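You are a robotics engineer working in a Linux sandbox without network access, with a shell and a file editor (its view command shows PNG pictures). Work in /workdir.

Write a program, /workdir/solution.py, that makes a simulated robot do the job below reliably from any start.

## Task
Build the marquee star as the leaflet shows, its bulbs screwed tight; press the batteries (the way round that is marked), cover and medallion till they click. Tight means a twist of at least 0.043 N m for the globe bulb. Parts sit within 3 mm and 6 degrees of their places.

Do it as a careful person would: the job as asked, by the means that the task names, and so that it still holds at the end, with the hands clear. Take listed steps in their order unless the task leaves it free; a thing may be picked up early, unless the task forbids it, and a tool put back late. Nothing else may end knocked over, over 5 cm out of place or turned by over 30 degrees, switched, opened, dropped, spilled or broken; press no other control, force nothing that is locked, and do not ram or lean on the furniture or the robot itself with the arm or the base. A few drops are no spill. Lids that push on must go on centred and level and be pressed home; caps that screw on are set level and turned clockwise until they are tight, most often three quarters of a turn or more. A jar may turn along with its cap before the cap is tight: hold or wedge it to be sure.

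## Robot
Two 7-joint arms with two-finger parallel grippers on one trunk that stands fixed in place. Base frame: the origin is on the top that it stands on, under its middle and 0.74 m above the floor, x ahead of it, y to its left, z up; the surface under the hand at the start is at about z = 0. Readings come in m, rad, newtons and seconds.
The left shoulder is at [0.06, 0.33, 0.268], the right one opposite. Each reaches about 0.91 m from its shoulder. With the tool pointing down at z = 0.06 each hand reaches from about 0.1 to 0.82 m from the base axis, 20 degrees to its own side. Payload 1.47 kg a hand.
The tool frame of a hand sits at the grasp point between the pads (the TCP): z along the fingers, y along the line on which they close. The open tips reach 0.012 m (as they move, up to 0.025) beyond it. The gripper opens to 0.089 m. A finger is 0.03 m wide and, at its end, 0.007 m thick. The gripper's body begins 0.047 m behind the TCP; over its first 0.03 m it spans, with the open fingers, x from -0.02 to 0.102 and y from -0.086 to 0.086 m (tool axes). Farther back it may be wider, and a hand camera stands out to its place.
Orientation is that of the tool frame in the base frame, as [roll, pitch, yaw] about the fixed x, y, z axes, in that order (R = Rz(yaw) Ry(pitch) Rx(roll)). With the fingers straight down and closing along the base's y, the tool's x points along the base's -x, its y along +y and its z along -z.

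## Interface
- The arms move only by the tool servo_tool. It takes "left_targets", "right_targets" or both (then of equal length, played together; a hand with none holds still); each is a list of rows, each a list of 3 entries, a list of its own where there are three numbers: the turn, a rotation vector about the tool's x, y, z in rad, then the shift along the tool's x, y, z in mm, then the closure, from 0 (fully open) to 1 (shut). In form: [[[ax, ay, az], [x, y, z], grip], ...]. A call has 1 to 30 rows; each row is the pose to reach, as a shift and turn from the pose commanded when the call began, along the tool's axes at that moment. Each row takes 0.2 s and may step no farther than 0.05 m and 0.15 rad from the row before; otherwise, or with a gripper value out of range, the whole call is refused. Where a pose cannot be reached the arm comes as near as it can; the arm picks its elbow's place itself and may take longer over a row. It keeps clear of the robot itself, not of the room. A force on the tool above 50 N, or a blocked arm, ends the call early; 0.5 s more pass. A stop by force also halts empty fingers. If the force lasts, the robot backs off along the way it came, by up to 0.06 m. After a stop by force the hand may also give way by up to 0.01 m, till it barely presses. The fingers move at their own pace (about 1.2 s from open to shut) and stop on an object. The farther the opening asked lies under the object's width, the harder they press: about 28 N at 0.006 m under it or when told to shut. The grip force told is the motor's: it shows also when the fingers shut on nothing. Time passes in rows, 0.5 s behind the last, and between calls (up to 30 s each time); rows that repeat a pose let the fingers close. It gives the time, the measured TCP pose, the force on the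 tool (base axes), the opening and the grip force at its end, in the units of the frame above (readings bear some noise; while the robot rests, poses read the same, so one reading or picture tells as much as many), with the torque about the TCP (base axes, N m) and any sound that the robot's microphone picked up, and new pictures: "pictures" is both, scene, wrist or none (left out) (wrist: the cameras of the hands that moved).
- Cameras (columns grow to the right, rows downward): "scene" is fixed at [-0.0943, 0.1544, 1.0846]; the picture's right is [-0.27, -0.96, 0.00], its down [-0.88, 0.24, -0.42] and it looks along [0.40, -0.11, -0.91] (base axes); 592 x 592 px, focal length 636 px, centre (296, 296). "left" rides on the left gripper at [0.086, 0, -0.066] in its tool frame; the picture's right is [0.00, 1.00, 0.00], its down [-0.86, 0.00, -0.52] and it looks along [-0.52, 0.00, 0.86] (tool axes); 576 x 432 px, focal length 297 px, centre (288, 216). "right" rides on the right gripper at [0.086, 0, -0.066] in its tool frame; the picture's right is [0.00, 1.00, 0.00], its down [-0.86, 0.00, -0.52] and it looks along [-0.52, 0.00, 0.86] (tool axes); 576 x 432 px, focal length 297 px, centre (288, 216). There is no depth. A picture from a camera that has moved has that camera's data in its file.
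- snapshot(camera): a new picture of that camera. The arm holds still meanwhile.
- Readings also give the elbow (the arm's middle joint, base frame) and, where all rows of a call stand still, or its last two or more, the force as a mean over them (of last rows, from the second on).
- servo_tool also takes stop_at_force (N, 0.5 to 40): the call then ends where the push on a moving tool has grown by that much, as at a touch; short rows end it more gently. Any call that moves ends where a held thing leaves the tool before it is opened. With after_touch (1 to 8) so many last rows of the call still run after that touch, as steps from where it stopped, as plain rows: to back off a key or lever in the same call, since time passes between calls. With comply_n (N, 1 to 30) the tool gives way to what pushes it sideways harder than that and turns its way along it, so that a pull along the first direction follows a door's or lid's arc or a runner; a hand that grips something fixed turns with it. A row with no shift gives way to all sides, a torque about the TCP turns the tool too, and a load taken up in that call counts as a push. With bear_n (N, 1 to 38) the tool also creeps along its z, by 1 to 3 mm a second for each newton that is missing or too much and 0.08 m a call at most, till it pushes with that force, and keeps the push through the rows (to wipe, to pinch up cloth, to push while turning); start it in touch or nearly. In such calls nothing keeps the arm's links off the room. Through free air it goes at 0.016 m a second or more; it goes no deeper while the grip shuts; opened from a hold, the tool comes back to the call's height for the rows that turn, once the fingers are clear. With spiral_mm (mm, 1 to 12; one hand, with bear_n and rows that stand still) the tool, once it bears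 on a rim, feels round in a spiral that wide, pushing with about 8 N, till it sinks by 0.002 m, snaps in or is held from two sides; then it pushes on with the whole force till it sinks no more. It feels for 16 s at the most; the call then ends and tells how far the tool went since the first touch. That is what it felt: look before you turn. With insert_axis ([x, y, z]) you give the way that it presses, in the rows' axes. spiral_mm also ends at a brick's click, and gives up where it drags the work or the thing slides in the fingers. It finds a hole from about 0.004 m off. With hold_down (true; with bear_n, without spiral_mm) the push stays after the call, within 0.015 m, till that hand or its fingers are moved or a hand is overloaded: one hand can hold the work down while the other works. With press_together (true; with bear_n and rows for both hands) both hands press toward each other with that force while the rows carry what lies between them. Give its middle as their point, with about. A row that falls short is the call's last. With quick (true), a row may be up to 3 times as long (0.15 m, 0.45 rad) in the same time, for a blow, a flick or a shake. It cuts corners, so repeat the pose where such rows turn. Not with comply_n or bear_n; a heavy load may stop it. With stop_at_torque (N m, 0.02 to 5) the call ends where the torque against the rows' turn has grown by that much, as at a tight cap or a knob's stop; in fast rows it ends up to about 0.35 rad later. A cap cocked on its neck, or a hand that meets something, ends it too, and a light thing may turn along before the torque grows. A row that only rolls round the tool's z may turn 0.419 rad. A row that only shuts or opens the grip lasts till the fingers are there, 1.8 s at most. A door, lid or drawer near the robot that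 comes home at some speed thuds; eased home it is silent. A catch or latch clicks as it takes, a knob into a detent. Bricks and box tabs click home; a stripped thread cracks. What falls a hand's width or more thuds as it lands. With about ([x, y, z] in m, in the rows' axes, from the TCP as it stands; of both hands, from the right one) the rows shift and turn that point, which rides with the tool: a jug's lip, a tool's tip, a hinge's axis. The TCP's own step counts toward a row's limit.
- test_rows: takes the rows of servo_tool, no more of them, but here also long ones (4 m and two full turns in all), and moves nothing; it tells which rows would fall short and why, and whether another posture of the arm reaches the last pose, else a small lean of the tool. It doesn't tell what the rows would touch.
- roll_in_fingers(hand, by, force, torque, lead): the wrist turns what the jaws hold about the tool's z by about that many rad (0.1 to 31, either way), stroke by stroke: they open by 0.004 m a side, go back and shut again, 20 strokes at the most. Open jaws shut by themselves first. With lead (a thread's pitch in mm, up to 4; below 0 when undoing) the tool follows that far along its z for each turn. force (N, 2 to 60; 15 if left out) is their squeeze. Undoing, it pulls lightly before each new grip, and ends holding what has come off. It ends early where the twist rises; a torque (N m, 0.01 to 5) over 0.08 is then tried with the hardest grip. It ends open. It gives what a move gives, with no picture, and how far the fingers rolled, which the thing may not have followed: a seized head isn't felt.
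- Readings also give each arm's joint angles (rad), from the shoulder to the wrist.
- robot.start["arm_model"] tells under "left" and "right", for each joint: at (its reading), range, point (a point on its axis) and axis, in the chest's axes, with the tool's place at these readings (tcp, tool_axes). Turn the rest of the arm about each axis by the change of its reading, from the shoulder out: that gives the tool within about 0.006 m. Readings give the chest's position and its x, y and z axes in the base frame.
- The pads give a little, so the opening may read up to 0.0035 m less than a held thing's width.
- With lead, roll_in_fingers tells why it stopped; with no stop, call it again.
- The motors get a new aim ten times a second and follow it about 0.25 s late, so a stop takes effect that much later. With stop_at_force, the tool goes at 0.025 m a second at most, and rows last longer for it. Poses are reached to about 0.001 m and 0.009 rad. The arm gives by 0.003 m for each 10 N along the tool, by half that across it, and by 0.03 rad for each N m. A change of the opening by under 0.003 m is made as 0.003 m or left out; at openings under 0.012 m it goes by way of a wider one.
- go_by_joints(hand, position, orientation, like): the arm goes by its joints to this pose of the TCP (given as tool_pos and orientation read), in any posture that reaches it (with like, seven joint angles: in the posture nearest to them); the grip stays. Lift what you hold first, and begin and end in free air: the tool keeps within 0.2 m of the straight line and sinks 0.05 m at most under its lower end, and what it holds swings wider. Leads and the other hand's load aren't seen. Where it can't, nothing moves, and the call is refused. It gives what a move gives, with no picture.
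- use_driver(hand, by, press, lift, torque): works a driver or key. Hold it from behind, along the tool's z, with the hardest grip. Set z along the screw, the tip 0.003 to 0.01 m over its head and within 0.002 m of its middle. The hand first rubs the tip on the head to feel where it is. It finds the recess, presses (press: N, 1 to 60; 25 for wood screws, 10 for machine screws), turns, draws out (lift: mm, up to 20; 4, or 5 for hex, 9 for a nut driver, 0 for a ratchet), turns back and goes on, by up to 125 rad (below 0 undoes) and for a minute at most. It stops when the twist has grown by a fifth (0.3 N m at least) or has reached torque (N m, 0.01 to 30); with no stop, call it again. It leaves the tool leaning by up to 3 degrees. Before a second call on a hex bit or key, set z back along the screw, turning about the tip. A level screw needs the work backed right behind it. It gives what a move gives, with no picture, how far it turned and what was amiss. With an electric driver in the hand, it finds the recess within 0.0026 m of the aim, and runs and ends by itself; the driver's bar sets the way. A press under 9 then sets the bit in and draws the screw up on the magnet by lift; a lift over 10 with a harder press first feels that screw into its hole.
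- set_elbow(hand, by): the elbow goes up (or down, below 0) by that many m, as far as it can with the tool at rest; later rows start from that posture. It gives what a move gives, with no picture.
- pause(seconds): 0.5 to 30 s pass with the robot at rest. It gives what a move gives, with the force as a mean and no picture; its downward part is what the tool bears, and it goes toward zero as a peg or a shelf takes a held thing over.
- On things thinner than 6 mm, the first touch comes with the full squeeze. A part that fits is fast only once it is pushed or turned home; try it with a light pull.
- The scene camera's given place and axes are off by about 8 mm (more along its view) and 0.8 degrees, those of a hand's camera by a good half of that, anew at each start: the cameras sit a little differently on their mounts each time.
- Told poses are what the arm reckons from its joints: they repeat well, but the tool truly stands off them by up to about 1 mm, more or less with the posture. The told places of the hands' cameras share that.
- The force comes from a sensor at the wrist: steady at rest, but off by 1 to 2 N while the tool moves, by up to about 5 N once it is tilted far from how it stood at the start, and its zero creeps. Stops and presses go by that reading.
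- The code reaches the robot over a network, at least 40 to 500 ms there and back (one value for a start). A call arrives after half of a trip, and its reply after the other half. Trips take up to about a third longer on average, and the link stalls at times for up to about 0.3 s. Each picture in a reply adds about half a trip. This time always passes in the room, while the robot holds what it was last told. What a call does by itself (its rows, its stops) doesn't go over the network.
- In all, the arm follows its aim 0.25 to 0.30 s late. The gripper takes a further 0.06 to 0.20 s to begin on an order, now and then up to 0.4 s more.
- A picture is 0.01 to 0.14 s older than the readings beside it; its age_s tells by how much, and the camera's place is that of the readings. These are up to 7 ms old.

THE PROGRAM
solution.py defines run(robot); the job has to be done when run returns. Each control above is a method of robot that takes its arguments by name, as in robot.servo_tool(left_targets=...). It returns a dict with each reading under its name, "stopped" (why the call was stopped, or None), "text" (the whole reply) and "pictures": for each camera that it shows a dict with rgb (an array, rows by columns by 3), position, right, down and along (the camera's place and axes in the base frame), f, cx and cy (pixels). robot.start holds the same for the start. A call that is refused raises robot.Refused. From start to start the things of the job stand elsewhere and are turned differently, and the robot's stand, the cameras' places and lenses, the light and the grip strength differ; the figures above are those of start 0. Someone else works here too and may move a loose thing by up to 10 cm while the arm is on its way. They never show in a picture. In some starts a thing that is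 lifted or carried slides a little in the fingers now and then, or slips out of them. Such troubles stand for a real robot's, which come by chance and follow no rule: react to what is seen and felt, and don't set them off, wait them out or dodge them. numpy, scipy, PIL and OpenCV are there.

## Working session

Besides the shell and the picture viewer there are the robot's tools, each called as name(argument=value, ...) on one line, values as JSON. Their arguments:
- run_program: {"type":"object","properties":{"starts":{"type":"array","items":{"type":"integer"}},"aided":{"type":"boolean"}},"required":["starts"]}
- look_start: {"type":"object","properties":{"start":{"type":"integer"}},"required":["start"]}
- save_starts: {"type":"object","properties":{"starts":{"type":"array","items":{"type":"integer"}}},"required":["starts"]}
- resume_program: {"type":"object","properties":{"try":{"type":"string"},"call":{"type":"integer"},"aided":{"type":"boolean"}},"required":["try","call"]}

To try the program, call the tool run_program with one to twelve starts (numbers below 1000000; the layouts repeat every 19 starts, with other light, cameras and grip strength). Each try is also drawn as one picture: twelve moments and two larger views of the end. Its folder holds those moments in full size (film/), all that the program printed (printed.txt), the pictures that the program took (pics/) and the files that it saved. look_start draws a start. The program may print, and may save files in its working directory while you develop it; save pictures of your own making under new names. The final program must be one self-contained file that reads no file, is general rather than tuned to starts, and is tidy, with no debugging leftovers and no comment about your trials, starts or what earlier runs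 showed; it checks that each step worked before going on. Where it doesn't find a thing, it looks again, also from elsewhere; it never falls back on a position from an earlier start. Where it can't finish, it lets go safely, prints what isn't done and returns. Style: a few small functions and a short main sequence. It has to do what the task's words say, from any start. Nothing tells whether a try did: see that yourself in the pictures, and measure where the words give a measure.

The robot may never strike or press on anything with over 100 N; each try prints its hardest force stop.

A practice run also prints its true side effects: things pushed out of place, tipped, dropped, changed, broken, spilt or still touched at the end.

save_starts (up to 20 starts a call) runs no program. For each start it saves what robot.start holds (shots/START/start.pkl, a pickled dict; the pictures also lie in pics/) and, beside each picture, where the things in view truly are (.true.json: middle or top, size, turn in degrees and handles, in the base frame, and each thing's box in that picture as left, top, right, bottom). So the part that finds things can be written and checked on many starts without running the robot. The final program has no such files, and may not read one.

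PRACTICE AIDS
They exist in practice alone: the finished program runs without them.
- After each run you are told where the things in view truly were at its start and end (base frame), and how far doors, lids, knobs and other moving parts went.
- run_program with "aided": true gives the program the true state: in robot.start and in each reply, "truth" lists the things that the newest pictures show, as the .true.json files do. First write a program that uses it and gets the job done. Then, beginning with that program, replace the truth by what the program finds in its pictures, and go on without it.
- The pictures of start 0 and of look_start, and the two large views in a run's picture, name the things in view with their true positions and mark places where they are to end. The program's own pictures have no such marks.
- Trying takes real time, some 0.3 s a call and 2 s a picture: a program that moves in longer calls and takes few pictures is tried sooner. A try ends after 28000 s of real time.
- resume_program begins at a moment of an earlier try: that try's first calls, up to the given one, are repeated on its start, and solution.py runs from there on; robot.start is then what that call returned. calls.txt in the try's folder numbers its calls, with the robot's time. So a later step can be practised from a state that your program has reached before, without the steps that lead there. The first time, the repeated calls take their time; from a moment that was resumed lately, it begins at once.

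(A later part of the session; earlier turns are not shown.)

run_program(starts=[16,17,18,19,20,21,23,30,31,32,33,34], aided=true)

```text
start 16: the program ran to its end; ended at 1996 s after 1191 calls; force stops 0; side effects: none; picture: runs/016_start16/film.png
truly, at the start (base frame, m): star shell middle [0.319, 0.248, 0.021], turned 175.0 degrees; star face middle [0.216, 0.591, 0.01], turned -142.0 degrees; battery middle [0.218, -0.034, 0.011], turned -101.0 degrees; battery middle [0.263, -0.043, 0.011], turned 79.0 degrees; battery cover middle [0.11, 0.035, 0.008], turned -12.0 degrees; globe bulb middle [0.459, 0.02, 0.022], turned -32.0 degrees; globe bulb middle [0.135, -0.222, 0.016], turned 179.0 degrees; globe bulb middle [0.424, -0.215, 0.016], turned 18.0 degrees; globe bulb middle [0.131, -0.097, 0.016], turned -113.0 degrees; globe bulb middle [0.625, 0.005, 0.016], turned -4.0 degrees; medallion middle [0.296, -0.174, 0.013], turned 148.0 degrees; leaflet middle [0.616, 0.332, 0.133], turned -99.0 degrees; bulb holder middle [0.368, -0.027, 0.01], turned -96.0 degrees; battery rest middle [0.241, -0.038, 0.004], turned -101.0 degrees
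truly, at the end (base frame, m): star shell middle [0.316, 0.249, 0.021], turned 170.0 degrees; star face middle [0.328, 0.256, 0.038], turned -118.0 degrees; globe bulb middle [0.247, 0.251, 0.053], turned -155.0 degrees; globe bulb middle [0.286, 0.326, 0.051], turned 24.0 degrees; globe bulb middle [0.382, 0.228, 0.051], turned 24.0 degrees; globe bulb middle [0.306, 0.191, 0.052], turned -91.0 degrees; globe bulb middle [0.369, 0.312, 0.051], turned -104.0 degrees; medallion middle [0.319, 0.261, 0.051], turned -48.0 degrees; leaflet middle [0.616, 0.332, 0.133], turned -99.0 degrees; bulb holder middle [0.367, -0.027, 0.01], turned -95.0 degrees; battery rest middle [0.241, -0.039, 0.004], turned -101.0 degrees
Setback: the cover does not go into its place
Setback: the medallion did not click
Setback: can't get a grip on the medallion
Setback: can't get a grip on the medallion
Not done: medallion

start 17: the program ran to its end; ended at 1284 s after 798 calls; force stops 0; side effects: none; picture: runs/016_start17/film.png
truly, at the start (base frame, m): star shell middle [0.373, 0.17, 0.021], turned -90.0 degrees; star face middle [0.356, 0.475, 0.01], turned 1.0 degrees; battery middle [0.209, -0.018, 0.011], turned -106.0 degrees; battery middle [0.254, -0.031, 0.011], turned 74.0 degrees; battery cover middle [0.262, -0.145, 0.008], turned -14.0 degrees; globe bulb middle [0.194, 0.128, 0.016], turned -113.0 degrees; globe bulb middle [0.097, -0.056, 0.016], turned 149.0 degrees; globe bulb middle [0.358, -0.241, 0.016], turned -6.0 degrees; globe bulb middle [0.081, -0.179, 0.016], turned -135.0 degrees; globe bulb middle [0.545, -0.08, 0.016], turned 14.0 degrees; medallion middle [0.348, -0.335, 0.013], turned 118.0 degrees; leaflet middle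 [0.622, 0.174, 0.133], turned -91.0 degrees; bulb holder middle [0.382, -0.105, 0.01], turned -90.0 degrees; battery rest middle [0.232, -0.025, 0.004], turned -106.0 degrees
truly, at the end (base frame, m): star shell middle [0.374, 0.168, 0.021], turned -97.0 degrees; star face middle [0.373, 0.168, 0.038], turned -97.0 degrees; globe bulb middle [0.308, 0.218, 0.051], turned -30.0 degrees; globe bulb middle [0.391, 0.235, 0.051], turned 63.0 degrees; globe bulb middle [0.432, 0.161, 0.051], turned -76.0 degrees; globe bulb middle [0.298, 0.134, 0.051], turned -76.0 degrees; globe bulb middle [0.375, 0.099, 0.051], turned 47.0 degrees; medallion middle [0.361, 0.17, 0.044], turned 166.0 degrees; leaflet middle [0.622, 0.174, 0.133], turned -91.0 degrees; battery rest middle [0.231, -0.025, 0.004], turned -107.0 degrees; bulb holder middle [0.382, -0.105, 0.01], turned -90.0 degrees
Not done: nothing

start 18: the program ran to its end; ended at 1625 s after 1073 calls; force stops 0; side effects: none; picture: runs/016_start18/film.png
truly, at the start (base frame, m): star shell middle [0.371, 0.125, 0.021], turned -91.0 degrees; star face middle [0.328, 0.472, 0.01], turned -69.0 degrees; battery middle [0.145, -0.098, 0.011], turned -94.0 degrees; battery middle [0.191, -0.101, 0.011], turned 86.0 degrees; globe bulb middle [0.472, -0.242, 0.016], turned -126.0 degrees; globe bulb middle [0.168, 0.118, 0.016], turned -106.0 degrees; globe bulb middle [0.25, -0.214, 0.016], turned 52.0 degrees; globe bulb middle [0.476, -0.047, 0.016], turned 53.0 degrees; globe bulb middle [0.075, -0.147, 0.016], turned 10.0 degrees; medallion middle [0.376, -0.296, 0.013], turned 104.0 degrees; bulb holder middle [0.382, -0.155, 0.01], turned -90.0 degrees; leaflet middle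 [0.631, 0.088, 0.133], turned -87.0 degrees; battery rest middle [0.168, -0.1, 0.004], turned -94.0 degrees
truly, at the end (base frame, m): star shell middle [0.37, 0.126, 0.021], turned -98.0 degrees; star face middle [0.36, 0.116, 0.038], turned -170.0 degrees; globe bulb middle [0.294, 0.093, 0.051], turned -169.0 degrees; globe bulb middle [0.429, 0.118, 0.051], turned -140.0 degrees; globe bulb middle [0.305, 0.177, 0.051], turned -158.0 degrees; globe bulb middle [0.371, 0.057, 0.051], turned 162.0 degrees; globe bulb middle [0.389, 0.192, 0.051], turned -2.0 degrees; medallion middle [0.358, 0.128, 0.044], turned -103.0 degrees; leaflet middle [0.631, 0.088, 0.133], turned -87.0 degrees; bulb holder middle [0.382, -0.155, 0.01], turned -90.0 degrees; battery rest middle [0.168, -0.1, 0.004], turned -94.0 degrees
Setback: the cover does not go into its place
Setback: can't line the bulb up
Not done: nothing

start 19: the program ran to its end; ended at 1768 s after 984 calls; force stops 0; side effects: none; picture: runs/016_start19/film.png
truly, at the start (base frame, m): star shell middle [0.345, 0.17, 0.021], turned -90.0 degrees; star face middle [0.335, 0.465, 0.01], turned -175.0 degrees; battery middle [0.171, -0.027, 0.011], turned -110.0 degrees; battery middle [0.215, -0.043, 0.011], turned 70.0 degrees; battery cover middle [0.249, -0.186, 0.008], turned 22.0 degrees; globe bulb middle [0.477, -0.29, 0.016], turned -126.0 degrees; globe bulb middle [0.108, -0.165, 0.016], turned -127.0 degrees; globe bulb middle [0.29, -0.367, 0.016], turned -95.0 degrees; globe bulb middle [0.381, 0.025, 0.022], turned 111.0 degrees; globe bulb middle [0.175, -0.326, 0.016], turned -114.0 degrees; medallion middle [0.597, -0.133, 0.013], turned 59.0 degrees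; leaflet middle [0.632, 0.203, 0.133], turned -83.0 degrees; bulb holder middle [0.382, -0.105, 0.01], turned -90.0 degrees; battery rest middle [0.193, -0.035, 0.004], turned -110.0 degrees
truly, at the end (base frame, m): star shell middle [0.346, 0.172, 0.021], turned -93.0 degrees; star face middle [0.345, 0.173, 0.038], turned -93.0 degrees; globe bulb middle [0.273, 0.133, 0.051], turned -9.0 degrees; globe bulb middle [0.352, 0.103, 0.051], turned 49.0 degrees; globe bulb middle [0.405, 0.169, 0.051], turned -55.0 degrees; globe bulb middle [0.359, 0.24, 0.053], turned 54.0 degrees; globe bulb middle [0.277, 0.218, 0.051], turned 36.0 degrees; medallion middle [0.333, 0.173, 0.044], turned -160.0 degrees; battery rest middle [0.192, -0.035, 0.004], turned -110.0 degrees; leaflet middle [0.632, 0.203, 0.133], turned -83.0 degrees; bulb holder middle [0.381, -0.105, 0.01], turned -90.0 degrees
Not done: nothing

start 20: the program ran to its end; ended at 1470 s after 824 calls; force stops 0; side effects: none; picture: runs/016_start20/film.png
truly, at the start (base frame, m): star shell middle [0.296, -0.151, 0.021], turned -91.0 degrees; star face middle [0.213, 0.129, 0.01], turned -97.0 degrees; battery middle [0.218, -0.355, 0.011], turned -88.0 degrees; battery middle [0.264, -0.353, 0.011], turned 92.0 degrees; battery cover middle [0.207, -0.472, 0.008], turned -132.0 degrees; globe bulb middle [0.498, -0.33, 0.016], turned -107.0 degrees; globe bulb middle [0.214, -0.641, 0.016], turned -72.0 degrees; globe bulb middle [0.522, -0.465, 0.016], turned 122.0 degrees; globe bulb middle [0.412, -0.372, 0.036], turned -90.0 degrees; globe bulb middle [0.517, -0.41, 0.016], turned -157.0 degrees; medallion middle [0.324, -0.552, 0.013], turned 28.0 degrees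; leaflet middle [0.555, -0.021, 0.133], turned -87.0 degrees
truly, at the end (base frame, m): star shell middle [0.296, -0.15, 0.021], turned -97.0 degrees; star face middle [0.285, -0.16, 0.038], turned -169.0 degrees; battery middle [0.268, -0.146, 0.013], turned -98.0 degrees; battery middle [0.298, -0.15, 0.013], turned -98.0 degrees; globe bulb middle [0.354, -0.157, 0.051], turned -137.0 degrees; globe bulb middle [0.22, -0.183, 0.051], turned -24.0 degrees; globe bulb middle [0.296, -0.219, 0.051], turned -152.0 degrees; globe bulb middle [0.314, -0.083, 0.051], turned -141.0 degrees; globe bulb middle [0.231, -0.099, 0.051], turned -11.0 degrees; medallion middle [0.283, -0.148, 0.044], turned 112.0 degrees; battery rest middle [0.239, -0.354, 0.004], turned -88.0 degrees; leaflet middle [0.555, -0.021, 0.133], turned -87.0 degrees; bulb holder middle [0.382, -0.405, 0.01], turned -90.0 degrees
Setback: the left hand did not get there: stopped in row 4 (left hand): the held thing left the tool; the commanded pose is now the measured one
Not done: nothing

start 21: the program ran to its end; ended at 1456 s after 861 calls; force stops 0; side effects: none; picture: runs/016_start21/film.png
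truly, at the start (base frame, m): star shell middle [0.292, 0.251, 0.021], turned 9.0 degrees; star face middle [0.233, 0.551, 0.01], turned -164.0 degrees; battery middle [0.178, 0.024, 0.011], turned -81.0 degrees; battery middle [0.223, 0.031, 0.011], turned 99.0 degrees; battery cover middle [0.204, -0.095, 0.008], turned -33.0 degrees; globe bulb middle [0.027, 0.133, 0.016], turned 129.0 degrees; globe bulb middle [0.322, -0.278, 0.016], turned 3.0 degrees; globe bulb middle [0.445, -0.11, 0.016], turned -74.0 degrees; globe bulb middle [0.083, -0.183, 0.016], turned 95.0 degrees; medallion middle [0.098, -0.11, 0.013], turned 156.0 degrees; leaflet middle [0.588, 0.318, 0.133], turned -88.0 degrees; bulb holder middle [0.332, -0.055, 0.01], turned -90.0 degrees; battery rest middle [0.201, 0.028, 0.004], turned -81.0 degrees
truly, at the end (base frame, m): star shell middle [0.293, 0.257, 0.021], turned 5.0 degrees; star face middle [0.304, 0.249, 0.038], turned -67.0 degrees; globe bulb middle [0.36, 0.272, 0.051], turned 103.0 degrees; globe bulb middle [0.256, 0.182, 0.051], turned 63.0 degrees; globe bulb middle [0.224, 0.26, 0.051], turned 19.0 degrees; globe bulb middle [0.341, 0.189, 0.051], turned 53.0 degrees; globe bulb middle [0.288, 0.316, 0.051], turned -146.0 degrees; medallion middle [0.293, 0.244, 0.044], turned 33.0 degrees; battery rest middle [0.2, 0.027, 0.004], turned -81.0 degrees; leaflet middle [0.588, 0.318, 0.133], turned -88.0 degrees; bulb holder middle [0.333, -0.055, 0.01], turned -89.0 degrees
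Not done: nothing

start 23: the program ran to its end; ended at 2070 s after 1031 calls; force stops 0; side effects: none; picture: runs/016_start23/film.png
truly, at the start (base frame, m): star shell middle [0.197, 0.135, 0.021], turned 177.0 degrees; star face middle [0.314, 0.448, 0.01], turned -72.0 degrees; battery middle [0.146, -0.045, 0.011], turned -100.0 degrees; battery middle [0.191, -0.053, 0.011], turned 80.0 degrees; battery cover middle [0.144, -0.162, 0.008], turned -57.0 degrees; globe bulb middle [0.375, 0.048, 0.016], turned 115.0 degrees; globe bulb middle [0.495, -0.269, 0.016], turned -87.0 degrees; globe bulb middle [0.245, -0.076, 0.016], turned 140.0 degrees; globe bulb middle [0.406, -0.338, 0.016], turned 146.0 degrees; medallion middle [0.019, -0.184, 0.013], turned 90.0 degrees; leaflet middle [0.589, 0.049, 0.133], turned -94.0 degrees; bulb holder middle [0.332, -0.155, 0.01], turned -90.0 degrees; battery rest middle [0.168, -0.049, 0.004], turned -100.0 degrees
truly, at the end (base frame, m): star shell middle [0.196, 0.13, 0.021], turned 169.0 degrees; star face middle [0.196, 0.131, 0.038], turned 168.0 degrees; globe bulb middle [0.251, 0.192, 0.051], turned 159.0 degrees; globe bulb middle [0.261, 0.108, 0.051], turned 41.0 degrees; globe bulb middle [0.184, 0.072, 0.051], turned -44.0 degrees; globe bulb middle [0.127, 0.135, 0.051], turned -4.0 degrees; globe bulb middle [0.168, 0.209, 0.051], turned 86.0 degrees; medallion middle [0.199, 0.143, 0.044], turned -64.0 degrees; battery rest middle [0.169, -0.049, 0.004], turned -100.0 degrees; bulb holder middle [0.332, -0.156, 0.01], turned -90.0 degrees; leaflet middle [0.589, 0.049, 0.133], turned -94.0 degrees
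Setback: the right arm can't get there
Not done: nothing

start 30: the program ran to its end; ended at 1572 s after 912 calls; force stops 0; side effects: none; picture: runs/016_start30/film.png
truly, at the start (base frame, m): star shell middle [0.314, 0.229, 0.021], turned -86.0 degrees; star face middle [0.216, 0.535, 0.01], turned 96.0 degrees; battery middle [0.116, 0.022, 0.011], turned -108.0 degrees; battery middle [0.16, 0.008, 0.011], turned 72.0 degrees; battery cover middle [0.052, -0.123, 0.008], turned 60.0 degrees; globe bulb middle [0.119, 0.111, 0.016], turned 1.0 degrees; globe bulb middle [0.44, 0.012, 0.016], turned -87.0 degrees; globe bulb middle [0.225, -0.125, 0.016], turned -85.0 degrees; globe bulb middle [0.33, -0.257, 0.016], turned 178.0 degrees; globe bulb middle [0.144, -0.209, 0.016], turned 26.0 degrees; medallion middle [0.23, -0.175, 0.013], turned -1.0 degrees; leaflet middle [0.591, 0.252, 0.133], turned -93.0 degrees; bulb holder middle [0.332, -0.055, 0.01], turned -90.0 degrees; battery rest middle [0.138, 0.015, 0.004], turned -108.0 degrees
truly, at the end (base frame, m): star shell middle [0.318, 0.235, 0.021], turned -92.0 degrees; star face middle [0.31, 0.247, 0.038], turned -20.0 degrees; globe bulb middle [0.377, 0.233, 0.051], turned 158.0 degrees; globe bulb middle [0.248, 0.28, 0.051], turned 128.0 degrees; globe bulb middle [0.325, 0.167, 0.051], turned -2.0 degrees; globe bulb middle [0.246, 0.195, 0.051], turned 97.0 degrees; globe bulb middle [0.33, 0.303, 0.051], turned 76.0 degrees; medallion middle [0.306, 0.235, 0.044], turned -129.0 degrees; leaflet middle [0.591, 0.252, 0.133], turned -93.0 degrees; battery rest middle [0.136, 0.016, 0.004], turned -107.0 degrees; bulb holder middle [0.333, -0.056, 0.01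], turned -90.0 degrees
Setback: the left hand did not get there: stopped in row 3 (left hand): the held thing left the tool; the commanded pose is now the measured one
Not done: nothing

start 31: the program ran to its end; ended at 1786 s after 1203 calls; force stops 1, the hardest at 53 N; side effects: none; picture: runs/016_start31/film.png
truly, at the start (base frame, m): star shell middle [0.345, 0.151, 0.021], turned -88.0 degrees; star face middle [0.298, 0.502, 0.01], turned 84.0 degrees; battery middle [0.142, 0.048, 0.011], turned 106.0 degrees; battery cover middle [0.457, -0.294, 0.008], turned -81.0 degrees; globe bulb middle [0.115, 0.204, 0.016], turned -157.0 degrees; globe bulb middle [0.225, -0.328, 0.016], turned 147.0 degrees; globe bulb middle [0.225, -0.224, 0.016], turned -20.0 degrees; globe bulb middle [0.234, -0.16, 0.016], turned -110.0 degrees; globe bulb middle [0.132, -0.137, 0.016], turned -95.0 degrees; medallion middle [0.101, -0.204, 0.013], turned 5.0 degrees; leaflet middle [0.598, 0.142, 0.133], turned -92.0 degrees; bulb holder middle [0.382, -0.105, 0.01], turned -90.0 degrees; battery rest middle [0.12, 0.042, 0.004], turned -74.0 degrees
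truly, at the end (base frame, m): star shell middle [0.345, 0.15, 0.021], turned -95.0 degrees; star face middle [0.322, 0.145, 0.038], turned 121.0 degrees; globe bulb middle [0.349, 0.081, 0.051], turned -18.0 degrees; globe bulb middle [0.404, 0.145, 0.051], turned -26.0 degrees; globe bulb middle [0.277, 0.198, 0.051], turned -103.0 degrees; globe bulb middle [0.27, 0.113, 0.051], turned 45.0 degrees; globe bulb middle [0.359, 0.217, 0.051], turned 46.0 degrees; medallion middle [0.334, 0.15, 0.052], turned -92.0 degrees; leaflet middle [0.598, 0.142, 0.133], turned -92.0 degrees; battery rest middle [0.12, 0.042, 0.004], turned -74.0 degrees; bulb holder middle [0.382, -0.106, 0.01], turned -90.0 degrees
Setback: the left arm was stopped: stopped in row 29 (left hand): the force on the tool passed its limit at 53 N (the readings are from after the stop); the commanded pose is now the measured one
Setback: the medallion did not click
Setback: can't get a grip on the medallion
Setback: can't get a grip on the medallion
Not done: medallion

start 32: the program ran to its end; ended at 1632 s after 876 calls; force stops 0; side effects: none; picture: runs/016_start32/film.png
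truly, at the start (base frame, m): star shell middle [0.288, 0.239, 0.021], turned -87.0 degrees; star face middle [0.118, 0.561, 0.01], turned -124.0 degrees; battery middle [0.169, 0.041, 0.011], turned -111.0 degrees; battery middle [0.212, 0.025, 0.011], turned 69.0 degrees; battery cover middle [0.512, -0.097, 0.008], turned 62.0 degrees; globe bulb middle [0.268, -0.183, 0.016], turned 63.0 degrees; globe bulb middle [0.082, 0.204, 0.016], turned 22.0 degrees; globe bulb middle [0.464, -0.234, 0.016], turned -126.0 degrees; globe bulb middle [0.2, -0.243, 0.016], turned 58.0 degrees; globe bulb middle [-0.018, -0.116, 0.016], turned -130.0 degrees; medallion middle [0.16, -0.064, 0.013], turned -124.0 degrees; leaflet middle [0.565, 0.247, 0.133], turned -79.0 degrees; bulb holder middle [0.332, -0.055, 0.01], turned -90.0 degrees; battery rest middle [0.19, 0.033, 0.004], turned -111.0 degrees
truly, at the end (base frame, m): star shell middle [0.292, 0.241, 0.021], turned -95.0 degrees; star face middle [0.269, 0.236, 0.038], turned 121.0 degrees; globe bulb middle [0.295, 0.172, 0.051], turned 75.0 degrees; globe bulb middle [0.351, 0.235, 0.051], turned 90.0 degrees; globe bulb middle [0.217, 0.205, 0.051], turned 94.0 degrees; globe bulb middle [0.307, 0.308, 0.051], turned -131.0 degrees; globe bulb middle [0.225, 0.289, 0.051], turned 178.0 degrees; medallion middle [0.279, 0.242, 0.044], turned 143.0 degrees; battery rest middle [0.191, 0.032, 0.004], turned -111.0 degrees; leaflet middle [0.565, 0.247, 0.133], turned -79.0 degrees; bulb holder middle [0.333, -0.057, 0.01], turned -89.0 degrees
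Not done: nothing

start 33: the program ran to its end; ended at 2099 s after 1087 calls; force stops 0; side effects: none; picture: runs/016_start33/film.png
truly, at the start (base frame, m): star shell middle [0.357, 0.206, 0.021], turned -88.0 degrees; star face middle [0.393, 0.531, 0.01], turned 5.0 degrees; battery middle [0.231, -0.005, 0.011], turned -100.0 degrees; battery middle [0.276, -0.013, 0.011], turned 80.0 degrees; battery cover middle [0.06, 0.111, 0.008], turned 173.0 degrees; globe bulb middle [0.529, -0.147, 0.016], turned -28.0 degrees; globe bulb middle [0.055, -0.089, 0.016], turned -11.0 degrees; globe bulb middle [0.444, 0.002, 0.022], turned -22.0 degrees; globe bulb middle [0.327, -0.26, 0.016], turned 134.0 degrees; medallion middle [0.228, -0.27, 0.013], turned 44.0 degrees; leaflet middle [0.643, 0.161, 0.133], turned -86.0 degrees; bulb holder middle [0.375, -0.086, 0.01], turned -88.0 degrees; battery rest middle [0.253, -0.009, 0.004], turned -100.0 degrees
truly, at the end (base frame, m): star shell middle [0.359, 0.212, 0.021], turned -100.0 degrees; star face middle [0.353, 0.225, 0.038], turned -28.0 degrees; globe bulb middle [0.297, 0.267, 0.051], turned -106.0 degrees; globe bulb middle [0.381, 0.278, 0.051], turned 60.0 degrees; globe bulb middle [0.282, 0.183, 0.051], turned -146.0 degrees; globe bulb middle [0.417, 0.202, 0.051], turned -136.0 degrees; globe bulb middle [0.356, 0.143, 0.051], turned 76.0 degrees; medallion middle [0.347, 0.214, 0.044], turned 51.0 degrees; battery rest middle [0.254, -0.009, 0.004], turned -100.0 degrees; leaflet middle [0.643, 0.161, 0.133], turned -86.0 degrees; bulb holder middle [0.376, -0.085, 0.01], turned -88.0 degrees
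Setback: can't get a grip on the bulb
Setback: the bulb does not screw in tight
Not done: nothing

start 34: the program ran to its end; ended at 1020 s after 617 calls; force stops 0; side effects: none; picture: runs/016_start34/film.png
truly, at the start (base frame, m): star shell middle [0.295, 0.22, 0.021], turned -90.0 degrees; star face middle [0.269, 0.524, 0.01], turned -151.0 degrees; battery middle [0.163, 0.033, 0.011], turned -107.0 degrees; battery middle [0.207, 0.019, 0.011], turned 73.0 degrees; battery cover middle [0.092, 0.199, 0.008], turned 30.0 degrees; globe bulb middle [0.252, -0.091, 0.022], turned 175.0 degrees; globe bulb middle [0.243, 0.051, 0.017], turned 169.0 degrees; globe bulb middle [0.414, 0.005, 0.016], turned -124.0 degrees; globe bulb middle [0.418, -0.123, 0.022], turned -4.0 degrees; medallion middle [0.169, -0.227, 0.013], turned -92.0 degrees; bulb holder middle [0.326, -0.05, 0.01], turned -80.0 degrees; leaflet middle [0.576, 0.304, 0.133], turned -83.0 degrees; battery rest middle [0.185, 0.026, 0.004], turned -107.0 degrees
truly, at the end (base frame, m): star shell middle [0.296, 0.22, 0.021], turned -95.0 degrees; star face middle [0.274, 0.229, 0.038], turned 49.0 degrees; globe bulb middle [0.3, 0.151, 0.051], turned 178.0 degrees; globe bulb middle [0.252, -0.091, 0.022], turned 175.0 degrees; globe bulb middle [0.222, 0.184, 0.051], turned -39.0 degrees; globe bulb middle [0.355, 0.215, 0.051], turned -135.0 degrees; globe bulb middle [0.418, -0.123, 0.022], turned -4.0 degrees; medallion middle [0.169, -0.227, 0.013], turned -92.0 degrees; bulb holder middle [0.326, -0.05, 0.01], turned -80.0 degrees; battery rest middle [0.183, 0.027, 0.004], turned -107.0 degrees
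Setback: the right arm was stopped: stopped (right hand): the arm was blocked (hand on something outside); the commanded pose is now the measured one
Setback: the right arm was stopped: stopped (right hand): the arm was blocked; the commanded pose is now the measured one
Setback: the right arm was stopped: stopped (right hand): the arm was blocked; the commanded pose is now the measured one
Not done: bulb, bulb, medallion
```

```bash
cd /workdir && cat tmp/s.sh tmp/d.sh; grep -n "fit_medallion" runs/016_start16/dev.txt runs/016_start31/dev.txt; awk '/fit_medallion/{f=1} f' runs/016_start16/dev.txt | cut -c1-210 | head -60
```

```text
#!/bin/bash
# outline of a run: steps, setbacks
bash /workdir/tmp/d.sh $1 $2 $3 | grep -E "SETBACK|parts|MOUNTED|shift_one|put_away|NO GRIP|NO TRAVEL|CRASH|False sup" | sed -e 's/leaflet[^;]*; //' -e 's/battery rest[^;]*; //' | awk '{k=$3$4$5; if(k==p){c++}else{if(c)print "   x" c+1; c=0; print}; p=k}' | cut -c1-${4:-150}
#!/bin/bash
# compact log
sed -e 's/ row [0-9]* ([a-z]* hand): the \([a-z]*\) .*/ STOP \1/' -e "s/[{}']//g" -e 's/stop_at_//g' -e 's/  */ /g' -e 's/-0\. /0 /g' -e 's/ 0\. / 0 /g' -e 's/ True//' runs/$1/dev.txt | awk -v a=${2:-0} -v b=${3:-99999} '$1>=a && $1<=b' | cut -c1-150
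runs/016_start16/dev.txt:329:924 1621 == fit_medallion
runs/016_start16/dev.txt:349:966 1693 SETBACK in fit_medallion : the medallion did not click
runs/016_start16/dev.txt:353:1011 1752 == fit_medallion
runs/016_start16/dev.txt:389:1078 1830 SETBACK in fit_medallion : can't get a grip on the medallion
runs/016_start16/dev.txt:393:1124 1890 == fit_medallion
runs/016_start16/dev.txt:429:1184 1994 SETBACK in fit_medallion : can't get a grip on the medallion
runs/016_start31/dev.txt:249:857 1379 == fit_medallion
runs/016_start31/dev.txt:269:900 1455 SETBACK in fit_medallion : the medallion did not click
runs/016_start31/dev.txt:273:945 1507 == fit_medallion
runs/016_start31/dev.txt:316:1036 1609 SETBACK in fit_medallion : can't get a grip on the medallion
runs/016_start31/dev.txt:320:1079 1656 == fit_medallion
runs/016_start31/dev.txt:368:1186 1786 SETBACK in fit_medallion : can't get a grip on the medallion
924 1621 == fit_medallion
924 1621 choose medallion [ 297.2 -174.2    0. ] ('left', 'tilt 0') 1.7s
933 1636   see medallion True sup 0.97 [ 294.7 -174.2    0.     0.     0.    -0. ] moved 2.5 err 1/-0/0
933 1636 choose medallion [ 294.7 -174.2    0. ] ('left', 'tilt 0') 1.0s
938 1642   see medallion True sup 0.30 [ 295.3 -174.     0.     0.     0.    -0. ] moved 0.6 err 1/-0/0
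939 1645   gripped w 41.9
944 1654   hold medallion sup 0.82 change [-0.3  0.2  1.6 -0.  -0.8 -0. ] err 1/-2/0
944 1654   see shell True sup 0.78 [317.  259.9   0.    0.    0.  -99.3] moved 5.8 err 2/-0/1
947 1658   hold medallion sup 0.86 change [0.7 0.2 0.  0.  0.1 0. ] err 1/-2/0
947 1658   see shell True sup 0.57 [317.1 260.5   0.    0.    0.  -99.3] moved 0.6 err 2/0/1
949 1664   lower: over seat -6.7 off [-0.3  0.3 -6.7  0.1  0.4 -0.3] aim-pose [-0.1 -0.1  0.  -0.   0.2 -0.3]
952 1668     l {'stop_at_force': 3} z 79.0 w 41.6 F -0.2 -0.5 -0.3 Tz 0.02 q7 -2.00 row 10 (left hand): the force on the tool changed by as much as was asked; 
952 1668   lower: over seat 3.0 off [-0.2 -0.1  3.  -0.1  0.1  0.2] aim-pose [ 0.  0.  0. -0.  0.  0.]
958 1674   see shell True sup 0.84 [316.3 260.2   0.    0.    0.  -99.3] moved 0.9 err 2/0/1
960 1678     l {'stop_at_force': 3} z 90.2 w 0.0 F -0.5 -0.5 0.6 Tz 0.02 q7 -1.98 row 10 (left hand): the force on the tool changed by as much as was asked; 
961 1681     l {'bear_n': 10} z 89.7 w 0.0 F -2.0 0.6 9.3 Tz 0.0 q7 -1.98 
962 1684     l {'bear_n': 16} z 89.5 w 0.0 F -4.6 -0.1 15.8 Tz 0.04 q7 -1.98 
963 1686     l {'bear_n': 22} z 89.2 w 0.0 F -5.5 1.7 21.0 Tz -0.01 q7 -1.98 
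964 1689     l {'bear_n': 28} z 88.6 w 0.0 F -7.1 0.4 25.8 Tz 0.04 q7 -1.98 
965 1692     l {'bear_n': 34} z 88.2 w 0.0 F -12.1 1.4 36.2 Tz -0.01 q7 -1.98 
966 1693 SETBACK in fit_medallion : the medallion did not click
966 1693 == clear_hands
968 1697 == survey
1011 1752 parts True leaflet 521 355 0; shell 317 257 0; holder 366 -29 0; battery rest 240 -40 0; medallion 319 258 41
1011 1752 == fit_medallion
1011 1752 choose medallion [318.6 258.4  41. ] ('right', 'tilt 0') 0.5s
1016 1773   see medallion True sup 0.67 [321.8 262.   41.    0.    0.    0. ] moved 4.8 err 3/2/0
1016 1773 choose medallion [321.8 262.   41. ] ('right', 'tilt 0') 1.1s
1021 1780   see medallion False sup 0.19 [321.8 262.   41.    0.    0.    0. ] moved 0.0 err 3/2/0
1022 1782   NO GRIP w 55.6
1023 1782   see medallion True sup 0.68 [322.2 262.2  41.    0.    0.    0. ] moved 0.4 err 3/2/0
1023 1782 choose medallion [322.2 262.2  41. ] ('right', 'tilt 0') 1.1s
1026 1785   see medallion True sup 0.68 [322.1 263.   41.    0.    0.   -0. ] moved 0.8 err 4/2/0
1026 1785 choose medallion [322.1 263.   41. ] ('right', 'tilt 0') 1.1s
1031 1791   see medallion False sup 0.16 [322.1 263.   41.    0.    0.   -0. ] moved 0.0 err 4/2/0
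1032 1793   NO GRIP w 55.6
1033 1793   see medallion True sup 0.68 [322.  262.8  41.    0.    0.    0. ] moved 0.2 err 3/2/0
1033 1793 choose medallion [322.  262.8  41. ] ('right', 'tilt 0') 0.9s
1036 1797   see medallion False sup 0.19 [322.  262.8  41.    0.    0.    0. ] moved 0.0 err 3/2/0
1039 1799   see medallion True sup 0.77 [320.5 263.7  41.    0.    0.    0. ] moved 1.7 err 3/2/0
1039 1799 choose medallion [320.5 263.7  41. ] ('right', 'tilt 0') 0.9s
1042 1802   see medallion False sup 0.59 [320.5 263.7  41.    0.    0.    0. ] moved 0.0 err 3/2/0
1045 1804   see medallion True sup 0.74 [320.5 263.7  41.    0.    0.    0. ] moved 0.1 err 3/2/0
1045 1804 choose medallion [320.5 263.7  41. ] ('right', 'tilt 0') 0.9s
1048 1806   see medallion False sup 0.54 [320.5 263.7  41.    0.    0.    0. ] moved 0.0 err 3/2/0
1051 1808   see medallion True sup 0.76 [320.4 263.4  41.    0.    0.    0. ] moved 0.3 err 3/2/0
1051 1808 choose medallion [320.4 263.4  41. ] ('right', 'tilt 0') 1.1s
1054 1811   see medallion False sup 0.43 [320.4 263.4  41.    0.    0.    0. ] moved 0.0 err 3/2/0
1057 1813   see medallion True sup 0.77 [320.4 263.5  41.    0.    0.    0. ] moved 0.1 err 3/2/0
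1057 1813 choose medallion [320.4 263.5  41. ] ('right', 'tilt 0') 1.0s
1060 1816   see medallion False sup 0.38 [320.4 263.5  41.    0.    0.    0. ] moved 0.0 err 3/2/0
1063 1818   see medallion True sup 0.78 [320.5 263.6  41.    0.    0.    0. ] moved 0.2 err 3/2/0
1063 1818 choose medallion [320.5 263.6  41. ] ('right', 'tilt 0') 1.0s
1066 1820   see medallion False sup 0.52 [320.5 263.6  41.    0.    0.    0. ] moved 0.0 err 3/2/0
1069 1822   see medallion True sup 0.74 [320.5 263.8  41.    0.    0.    0. ] moved 0.2 err 3/2/0
1069 1822 choose medallion [320.5 263.8  41. ] ('right', 'tilt 0') 0.9s
1072 1825   see medallion False sup 0.62 [320.5 263.8  41.    0.    0.    0. ] moved 0.0 err 3/2/0
1075 1827   see medallion True sup 0.76 [320.7 263.3  41.    0.    0.    0. ] moved 0.5 err 3/2/0
1075 1827 choose medallion [320.7 263.3  41. ] ('right', 'tilt 0') 0.9s
1078 1830   see medallion True sup 0.59 [320.4 264.4  41.    0.    0.    0. ] moved 1.1 err 4/2/0
```

```bash
cd /workdir && awk '/fit_medallion/{f=1} f' runs/016_start31/dev.txt | cut -c1-210 | head -34; for r in 17 18 19 20 21 23 30 32 33; do echo == $r; awk '/fit_medallion/{f=1} f' runs/016_start$r/dev.txt | grep -E "lower|bear|hold" | tail -7 | cut -c1-170; done
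```

```text
857 1379 == fit_medallion
857 1379 choose medallion [ 101.1 -203.8    0. ] ('left', 'tilt 14') 0.7s
867 1396   see medallion True sup 0.90 [ 101.4 -203.4    0.     0.     0.    -0. ] moved 0.6 err 1/-1/0
867 1396 choose medallion [ 101.4 -203.4    0. ] ('left', 'tilt 14') 0.7s
872 1403   see medallion True sup 0.61 [ 101.5 -203.3    0.     0.     0.    -0. ] moved 0.1 err 1/-0/0
873 1405   gripped w 42.1
878 1411   hold medallion sup 0.69 change [-1.   0.4  1.3  0.   0.3 -0.3] err 1/-1/0
878 1411   see shell True sup 0.73 [331.3 150.9   0.    0.    0.   -4.5] moved 1.3 err 1/-0/1
881 1418   hold medallion sup 0.66 change [ 0.2 -0.2  0.3  0.  -0.1 -0.2] err 1/-1/0
881 1418   see shell True sup 0.54 [331.4 150.9   0.    0.    0.   -4.5] moved 0.1 err 1/0/1
883 1426   lower: over seat -7.5 off [ 0.1  0.1 -7.5 -0.   0.  -0.2] aim-pose [ 0.1 -0.1 -0.4  0.1 -0.1 -0.1]
886 1431     l {'stop_at_force': 3} z 81.4 w 42.1 F -0.4 -0.2 0.3 Tz 0.02 q7 -0.02 row 11 (left hand): the force on the tool changed by as much as was asked; 
886 1431   lower: over seat 2.5 off [-0.1  0.1  2.5 -0.   0.  -0.2] aim-pose [0. 0. 0. 0. 0. 0.]
892 1436   see shell True sup 0.83 [331.1 151.3   0.    0.    0.   -4.5] moved 0.5 err 1/-0/1
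894 1440     l {'stop_at_force': 3} z 90.4 w 0.0 F -0.3 -0.1 0.7 Tz 0.03 q7 -0.02 row 10 (left hand): the force on the tool changed by as much as was asked; 
895 1443     l {'bear_n': 10} z 90.0 w 0.0 F -4.3 1.1 11.7 Tz 0.04 q7 -0.02 
896 1446     l {'bear_n': 16} z 89.9 w 0.0 F -2.5 1.8 12.9 Tz 0.04 q7 -0.02 
897 1448     l {'bear_n': 22} z 89.7 w 0.0 F -6.6 4.4 23.0 Tz 0.03 q7 -0.02 
898 1451     l {'bear_n': 28} z 89.6 w 0.0 F -7.8 3.6 26.9 Tz 0.05 q7 -0.01 
899 1453     l {'bear_n': 34} z 89.4 w 0.0 F -7.8 6.0 33.1 Tz 0.03 q7 -0.01 
900 1455 SETBACK in fit_medallion : the medallion did not click
900 1455 == clear_hands
902 1458 == survey
945 1507 parts True leaflet 512 149 0; shell 334 149 0; holder 381 -105 0; battery rest 120 42 0; medallion 335 150 41
945 1507 == fit_medallion
945 1507 choose medallion [334.8 149.8  41. ] ('left', 'tilt 0') 1.0s
951 1529   see medallion False sup 0.29 [334.8 149.8  41.    0.    0.    0. ] moved 0.0 err 1/2/0
954 1530   see medallion False sup 0.44 [334.8 149.8  41.    0.    0.    0. ] moved 0.0 err 1/2/0
957 1534   see medallion True sup 0.84 [335.4 149.5  41.    0.    0.    0. ] moved 0.7 err 1/2/0
957 1534 choose medallion [335.4 149.5  41. ] ('left', 'tilt 0') 0.5s
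960 1538   see medallion True sup 0.54 [332.4 150.5  41.    0.    0.    0. ] moved 3.1 err 2/2/0
960 1538 choose medallion [332.4 150.5  41. ] ('left', 'tilt 0') 1.0s
965 1544   see medallion False sup 0.23 [332.4 150.5  41.    0.    0.    0. ] moved 0.0 err 2/2/0
966 1546   NO GRIP w 55.4
== 17
774 1252   hold medallion sup 0.92 change [-0.4  0.3 -0.  -0.  -0.4 -0. ] err 0/-1/0
777 1256   hold medallion sup 0.89 change [ 0.2 -0.2  0.9  0.   0.1  0. ] err 1/-1/0
779 1260   lower: over seat 2.5 off [ 0.3  0.2  2.5 -0.1 -0.1 -0.3] aim-pose [ 0.3  0.   0.3  0.   0.1 -0.2]
788 1274     r {'bear_n': 10} z 81.4 w 0.0 F -1.8 -3.2 10.5 Tz -0.02 q7 -2.39 
789 1277     r {'bear_n': 16} z 81.3 w 0.0 F -2.2 -3.9 16.0 Tz -0.03 q7 -2.39 
790 1279     r {'bear_n': 22} z 80.6 w 0.0 F -4.0 -6.9 21.3 Tz -0.02 q7 -2.39  heard: snap
== 18
1047 1586   hold medallion sup 0.77 change [ 0.3 -0.  -0.2  0.   0.2 -0. ] err 1/-1/0
1049 1594   lower: over seat -6.9 off [-0.3 -0.5 -6.9 -0.1 -0.  -0.3] aim-pose [-0.  -0.1  0.3 -0.2 -0.  -0.2]
1052 1598   lower: over seat 4.5 off [ 0.5  0.2  4.5 -0.1  0.   0.2] aim-pose [ 0.  0.  0. -0.  0.  0.]
1055 1602   lower: over seat 3.2 off [ 0.3  0.5  3.2 -0.1 -0.   0.2] aim-pose [ 0.  0.  0. -0.  0. -0.]
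1064 1615     r {'bear_n': 10} z 82.5 w 0.0 F -1.7 -2.1 9.7 Tz 0.03 q7 2.50 
1065 1618     r {'bear_n': 16} z 82.3 w 0.0 F -2.6 -4.3 16.0 Tz 0.03 q7 2.50 
1066 1620     r {'bear_n': 22} z 81.5 w 0.0 F -3.1 -5.8 20.6 Tz 0.03 q7 2.50  heard: snap
== 19
949 1725   hold medallion sup 0.95 change [ 0.5 -0.2  0.3 -0.1 -0.   0. ] err 1/-1/0
951 1731   lower: over seat -6.6 off [ 0.2 -0.3 -6.6 -0.2  0.3  0. ] aim-pose [ 0.2 -0.   0.2 -0.1  0.3 -0. ]
954 1736   lower: over seat 4.1 off [-0.   1.   4.1 -0.2  0.3  0.1] aim-pose [ 0.  0.  0. -0. -0.  0.]
957 1740   lower: over seat 3.9 off [ 0.6  0.1  3.9  0.2 -0.3  0. ] aim-pose [ 0.  0.  0. -0. -0.  0.]
960 1745   lower: over seat 3.0 off [ 0.1  0.8  3.  -0.3 -0.2 -0.4] aim-pose [ 0.  0.  0. -0.  0.  0.]
969 1760     r {'bear_n': 10} z 81.3 w 0.0 F -2.3 -2.6 10.7 Tz -0.03 q7 -1.87 
970 1763     r {'bear_n': 16} z 80.1 w 0.0 F -3.0 -3.7 15.4 Tz -0.02 q7 -1.87  heard: snap
== 20
787 1429   hold medallion sup 0.89 change [-0.8 -0.5  0.7 -0.  -0.2 -0. ] err 1/-1/0
790 1434   hold medallion sup 0.91 change [ 0.8  0.6 -0.1  0.1  0.1  0. ] err 1/-0/0
792 1440   lower: over seat -6.9 off [ 0.1  0.2 -6.9 -0.2 -0.2 -0.2] aim-pose [-0.   0.5 -0.  -0.  -0.2  0.2]
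795 1444   lower: over seat 4.6 off [ 0.7 -0.2  4.6  0.2 -0.2  0.2] aim-pose [ 0.  0.  0.  0.  0. -0.]
798 1449   lower: over seat 2.6 off [ 0.3 -0.8  2.6  0.1  0.2  0.2] aim-pose [0. 0. 0. 0. 0. 0.]
807 1463     r {'bear_n': 10} z 80.3 w 0.0 F -1.4 -2.6 9.3 Tz 0.05 q7 -2.32  heard: snap
== 21
827 1424   hold medallion sup 0.97 change [-0.4  0.2  1.  -0.  -0.4 -0. ] err 0/-1/0
830 1428   hold medallion sup 0.94 change [-0.   0.3 -0.1  0.1  0.   0. ] err 0/-0/0
832 1433   lower: over seat 2.7 off [ 0.2  0.3  2.7 -0.1  0.4 -0.3] aim-pose [ 0.1  0.   0.1 -0.   0.3 -0.2]
842 1447     l {'bear_n': 10} z 81.3 w 0.0 F -4.7 0.2 10.9 Tz 0.03 q7 -2.49 
843 1449     l {'bear_n': 16} z 81.2 w 0.0 F -4.2 1.6 15.2 Tz 0.03 q7 -2.48 
844 1452     l {'bear_n': 22} z 80.0 w 0.0 F -8.1 3.0 23.7 Tz 0.03 q7 -2.49  heard: snap
== 23
993 2033   hold medallion sup 0.83 change [ 1.  -0.1  0.6 -0.1 -0.9 -0. ] err 1/-1/0
996 2038   hold medallion sup 0.89 change [-0.2  0.3  0.2  0.1  0.2  0. ] err 1/-1/0
998 2043   lower: over seat 2.2 off [ 0.1 -0.1  2.2 -0.3  0.1  0. ] aim-pose [ 0.   0.2 -0.1 -0.1  0.1 -0.1]
1008 2058     r {'bear_n': 10} z 80.8 w 0.0 F -1.9 -4.6 9.7 Tz -0.01 q7 1.91 
1009 2061     r {'bear_n': 16} z 80.7 w 0.0 F -2.4 -5.4 15.9 Tz 0.0 q7 1.91 
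1010 2064     r {'bear_n': 22} z 80.1 w 0.0 F -2.1 -7.6 21.6 Tz 0.01 q7 1.92  heard: snap
== 30
882 1539   hold medallion sup 0.89 change [-1.8 -0.7  0.3 -0.2  0.  -0. ] err 1/-0/0
885 1543   hold medallion sup 0.89 change [ 0.3  0.3 -0.6  0.1 -0.3  0. ] err 0/0/0
887 1548   lower: over seat 2.5 off [ 0.2  0.1  2.5  0.  -0.2 -0.1] aim-pose [ 0.   0.2 -0.4  0.  -0.2  0.1]
897 1562     l {'bear_n': 10} z 81.7 w 0.0 F -2.2 0.4 10.0 Tz 0.0 q7 -2.39 
898 1565     l {'bear_n': 16} z 81.4 w 0.0 F -5.5 1.8 18.0 Tz 0.0 q7 -2.39 
899 1568     l {'bear_n': 22} z 80.7 w 0.0 F -4.2 0.5 21.6 Tz 0.01 q7 -2.39  heard: snap
== 32
840 1581   hold medallion sup 0.79 change [-1.4  0.4  0.8  0.  -0.4  0. ] err 1/-2/0
843 1590   hold medallion sup 0.91 change [-0.1  0.1 -0.1 -0.   0.  -0. ] err 1/-1/0
845 1596   lower: over seat -6.9 off [ 0.1  0.5 -6.9  0.4  0.3  0.1] aim-pose [ 0.6 -0.2 -0.3  0.2  0.1 -0. ]
848 1602   lower: over seat 2.0 off [-0.8 -0.   2.  -0.2  0.   0.1] aim-pose [ 0.  0.  0.  0. -0. -0.]
858 1620     r {'bear_n': 10} z 80.9 w 0.0 F -0.8 -2.2 9.9 Tz 0.0 q7 -2.34 
859 1622     r {'bear_n': 16} z 80.8 w 0.0 F -2.0 -5.2 15.2 Tz 0.01 q7 -2.34 
860 1625     r {'bear_n': 22} z 79.9 w 0.0 F -2.7 -6.6 20.8 Tz 0.01 q7 -2.34  heard: snap
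== 33
1040 2064   hold medallion sup 0.86 change [-0.5  0.1  0.6 -0.1 -0.6 -0. ] err 1/-0/0
1043 2068   hold medallion sup 0.91 change [-0.1 -0.1 -0.5  0.   0.1  0. ] err 0/-0/0
1045 2074   lower: over seat 3.3 off [ 0.2  0.1  3.3  0.4 -0.1 -0.3] aim-pose [-0.5  0.3  0.1  0.2 -0.1 -0.2]
1054 2088     l {'bear_n': 10} z 81.6 w 0.0 F -1.9 3.2 8.7 Tz -0.01 q7 0.50 
1055 2091     l {'bear_n': 16} z 81.4 w 0.0 F -4.5 1.8 15.2 Tz 0.01 q7 0.50 
1056 2094     l {'bear_n': 22} z 80.4 w 0.0 F -7.8 3.1 23.0 Tz 0.01 q7 0.50  heard: snap
```

```bash
cd /workdir && for r in 16 17 18 19 20 21 23 30 31 32 33 34; do echo == $r; awk '/fit_cover/{f=1} /fit_face/{f=0} f' runs/016_start$r/dev.txt | grep -E "lower|snap|SETB" | sed -e 's/lower: over seat//' -e 's/ off.*//' | awk '{ if ($0 ~ /snap/) printf "[snap %s] ", $5 $6 $7; else if ($0 ~ /SETB/) printf "SETBACK "; else printf "%s ", $3}'; echo; done;  awk '/fit_cover/{f=1} /fit_face/{f=0} f' runs/016_start16/dev.txt | grep -v "stop_at" | cut -c1-150 | head -24
```

```text
== 16
11.5 11.1 11.1 11.1 11.3 11.0 11.1 10.7 10.9 11.2 11.4 10.9 11.0 11.0 10.8 10.9 11.0 9.4 11.3 11.4 10.7 11.0 11.5 11.4 SETBACK 8.4 -1.0 [snap 16}z50.9] 
== 17
-2.0 [snap 10}z48.7] 
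== 18
13.7 13.9 13.6 8.9 13.8 9.2 13.5 14.2 13.8 8.8 14.2 8.8 13.7 13.7 14.1 9.2 13.6 8.9 11.7 9.1 13.6 9.0 13.7 8.9 SETBACK 2.6 -0.5 [snap 10}z49.9] 
== 19
-1.5 [snap 10}z48.5] 
== 20
6.6 10.9 11.5 9.3 1.3 [snap 3}z50.1] 
== 21
-0.7 [snap 16}z48.7] 
== 23
-0.4 [snap 16}z48.1] 
== 30
-1.0 [snap 10}z49.0] 
== 31
-1.5 [snap 16}z48.7] 
== 32
-1.5 [snap 16}z48.2] 
== 33
-2.0 [snap 16}z49.0] 
== 34
-1.0 [snap 16}z48.2] 
126  193 == fit_cover
126  193 == inspect
129  198   see cover True sup 0.70 [110.   35.1   0.    0.    0.   78.7] moved 2.9 err 0/0/-89
129  198 choose cover [110.   35.1   0. ] ('right', 'tilt 40') 0.1s
133  203   see cover True sup 0.68 [109.   33.9   0.    0.    0.   78.6] moved 1.6 err 1/0/-89
133  203 choose cover [109.   33.9   0. ] ('right', 'tilt 40') 0.2s
138  209   see cover True sup 0.44 [109.   33.8   0.    0.    0.   78.4] moved 0.1 err 2/0/-90
139  212   gripped w 58.0
147  225   hold cover sup 0.94 change [-2.1  1.   0.6 -0.   0.2  0.1] err 1/-0/-89
147  225   see shell True sup 1.00 [320.5 260.9   0.    0.    0.  -94.1] moved 1.3 err 2/0/-0
150  229   hold cover sup 0.98 change [ 0.5 -0.4 -0.3  0.  -0.1  0. ] err 1/-1/-89
150  229   see shell True sup 0.88 [320.2 261.3   0.    0.    0.  -94.1] moved 0.4 err 1/0/-0
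152  233   lower: over seat 11.5 off [ 0.4  0.4 11.5 -0.2  0.3  0.3] aim-pose [ 0.5  0.1 -0.5 -0.1  0.2  0.2]
155  236   lower: over seat 11.1 off [-0.   0.8 11.1  0.1 -0.1 -0.1] aim-pose [ 0.  0.  0. -0. -0. -0.]
158  240   lower: over seat 11.1 off [ 0.2  0.7 11.1  0.1 -0.1 -0.1] aim-pose [ 0.  0.  0. -0. -0. -0.]
161  244   lower: over seat 11.1 off [ 0.6 -0.1 11.1  0.1 -0.1  0.4] aim-pose [ 0.  0.  0. -0. -0.  0.]
164  248   lower: over seat 11.3 off [-0.1  0.6 11.3  0.1 -0.1 -0.1] aim-pose [0. 0. 0. 0. 0. 0.]
167  251   lower: over seat 11.0 off [ 0.3  0.4 11.   0.1 -0.1 -0.1] aim-pose [ 0.  0.  0. -0. -0.  0.]
172  255   hold cover sup 0.93 change [ 0.4  0.3  0.3  0.1  0.  -0. ] err 2/0/-89
172  255   see shell True sup 1.00 [320.6 261.    0.    0.    0.  -94. ] moved 0.4 err 2/-0/-0
175  259   hold cover sup 0.99 change [-0.2 -0.2 -0.1 -0.  -0.1  0. ] err 1/-1/-89
175  259   see shell True sup 0.85 [320.7 261.    0.    0.    0.  -94.1] moved 0.1 err 2/0/-0
177  263   lower: over seat 11.1 off [-0.1  0.9 11.1  0.1 -0.1 -0. ] aim-pose [ 0.  -0.1 -0.3 -0.1  0.2  0.2]
180  266   lower: over seat 10.7 off [ 0.6 -0.3 10.7  0.1 -0.1  0. ] aim-pose [ 0.  0.  0.  0.  0. -0.]
```

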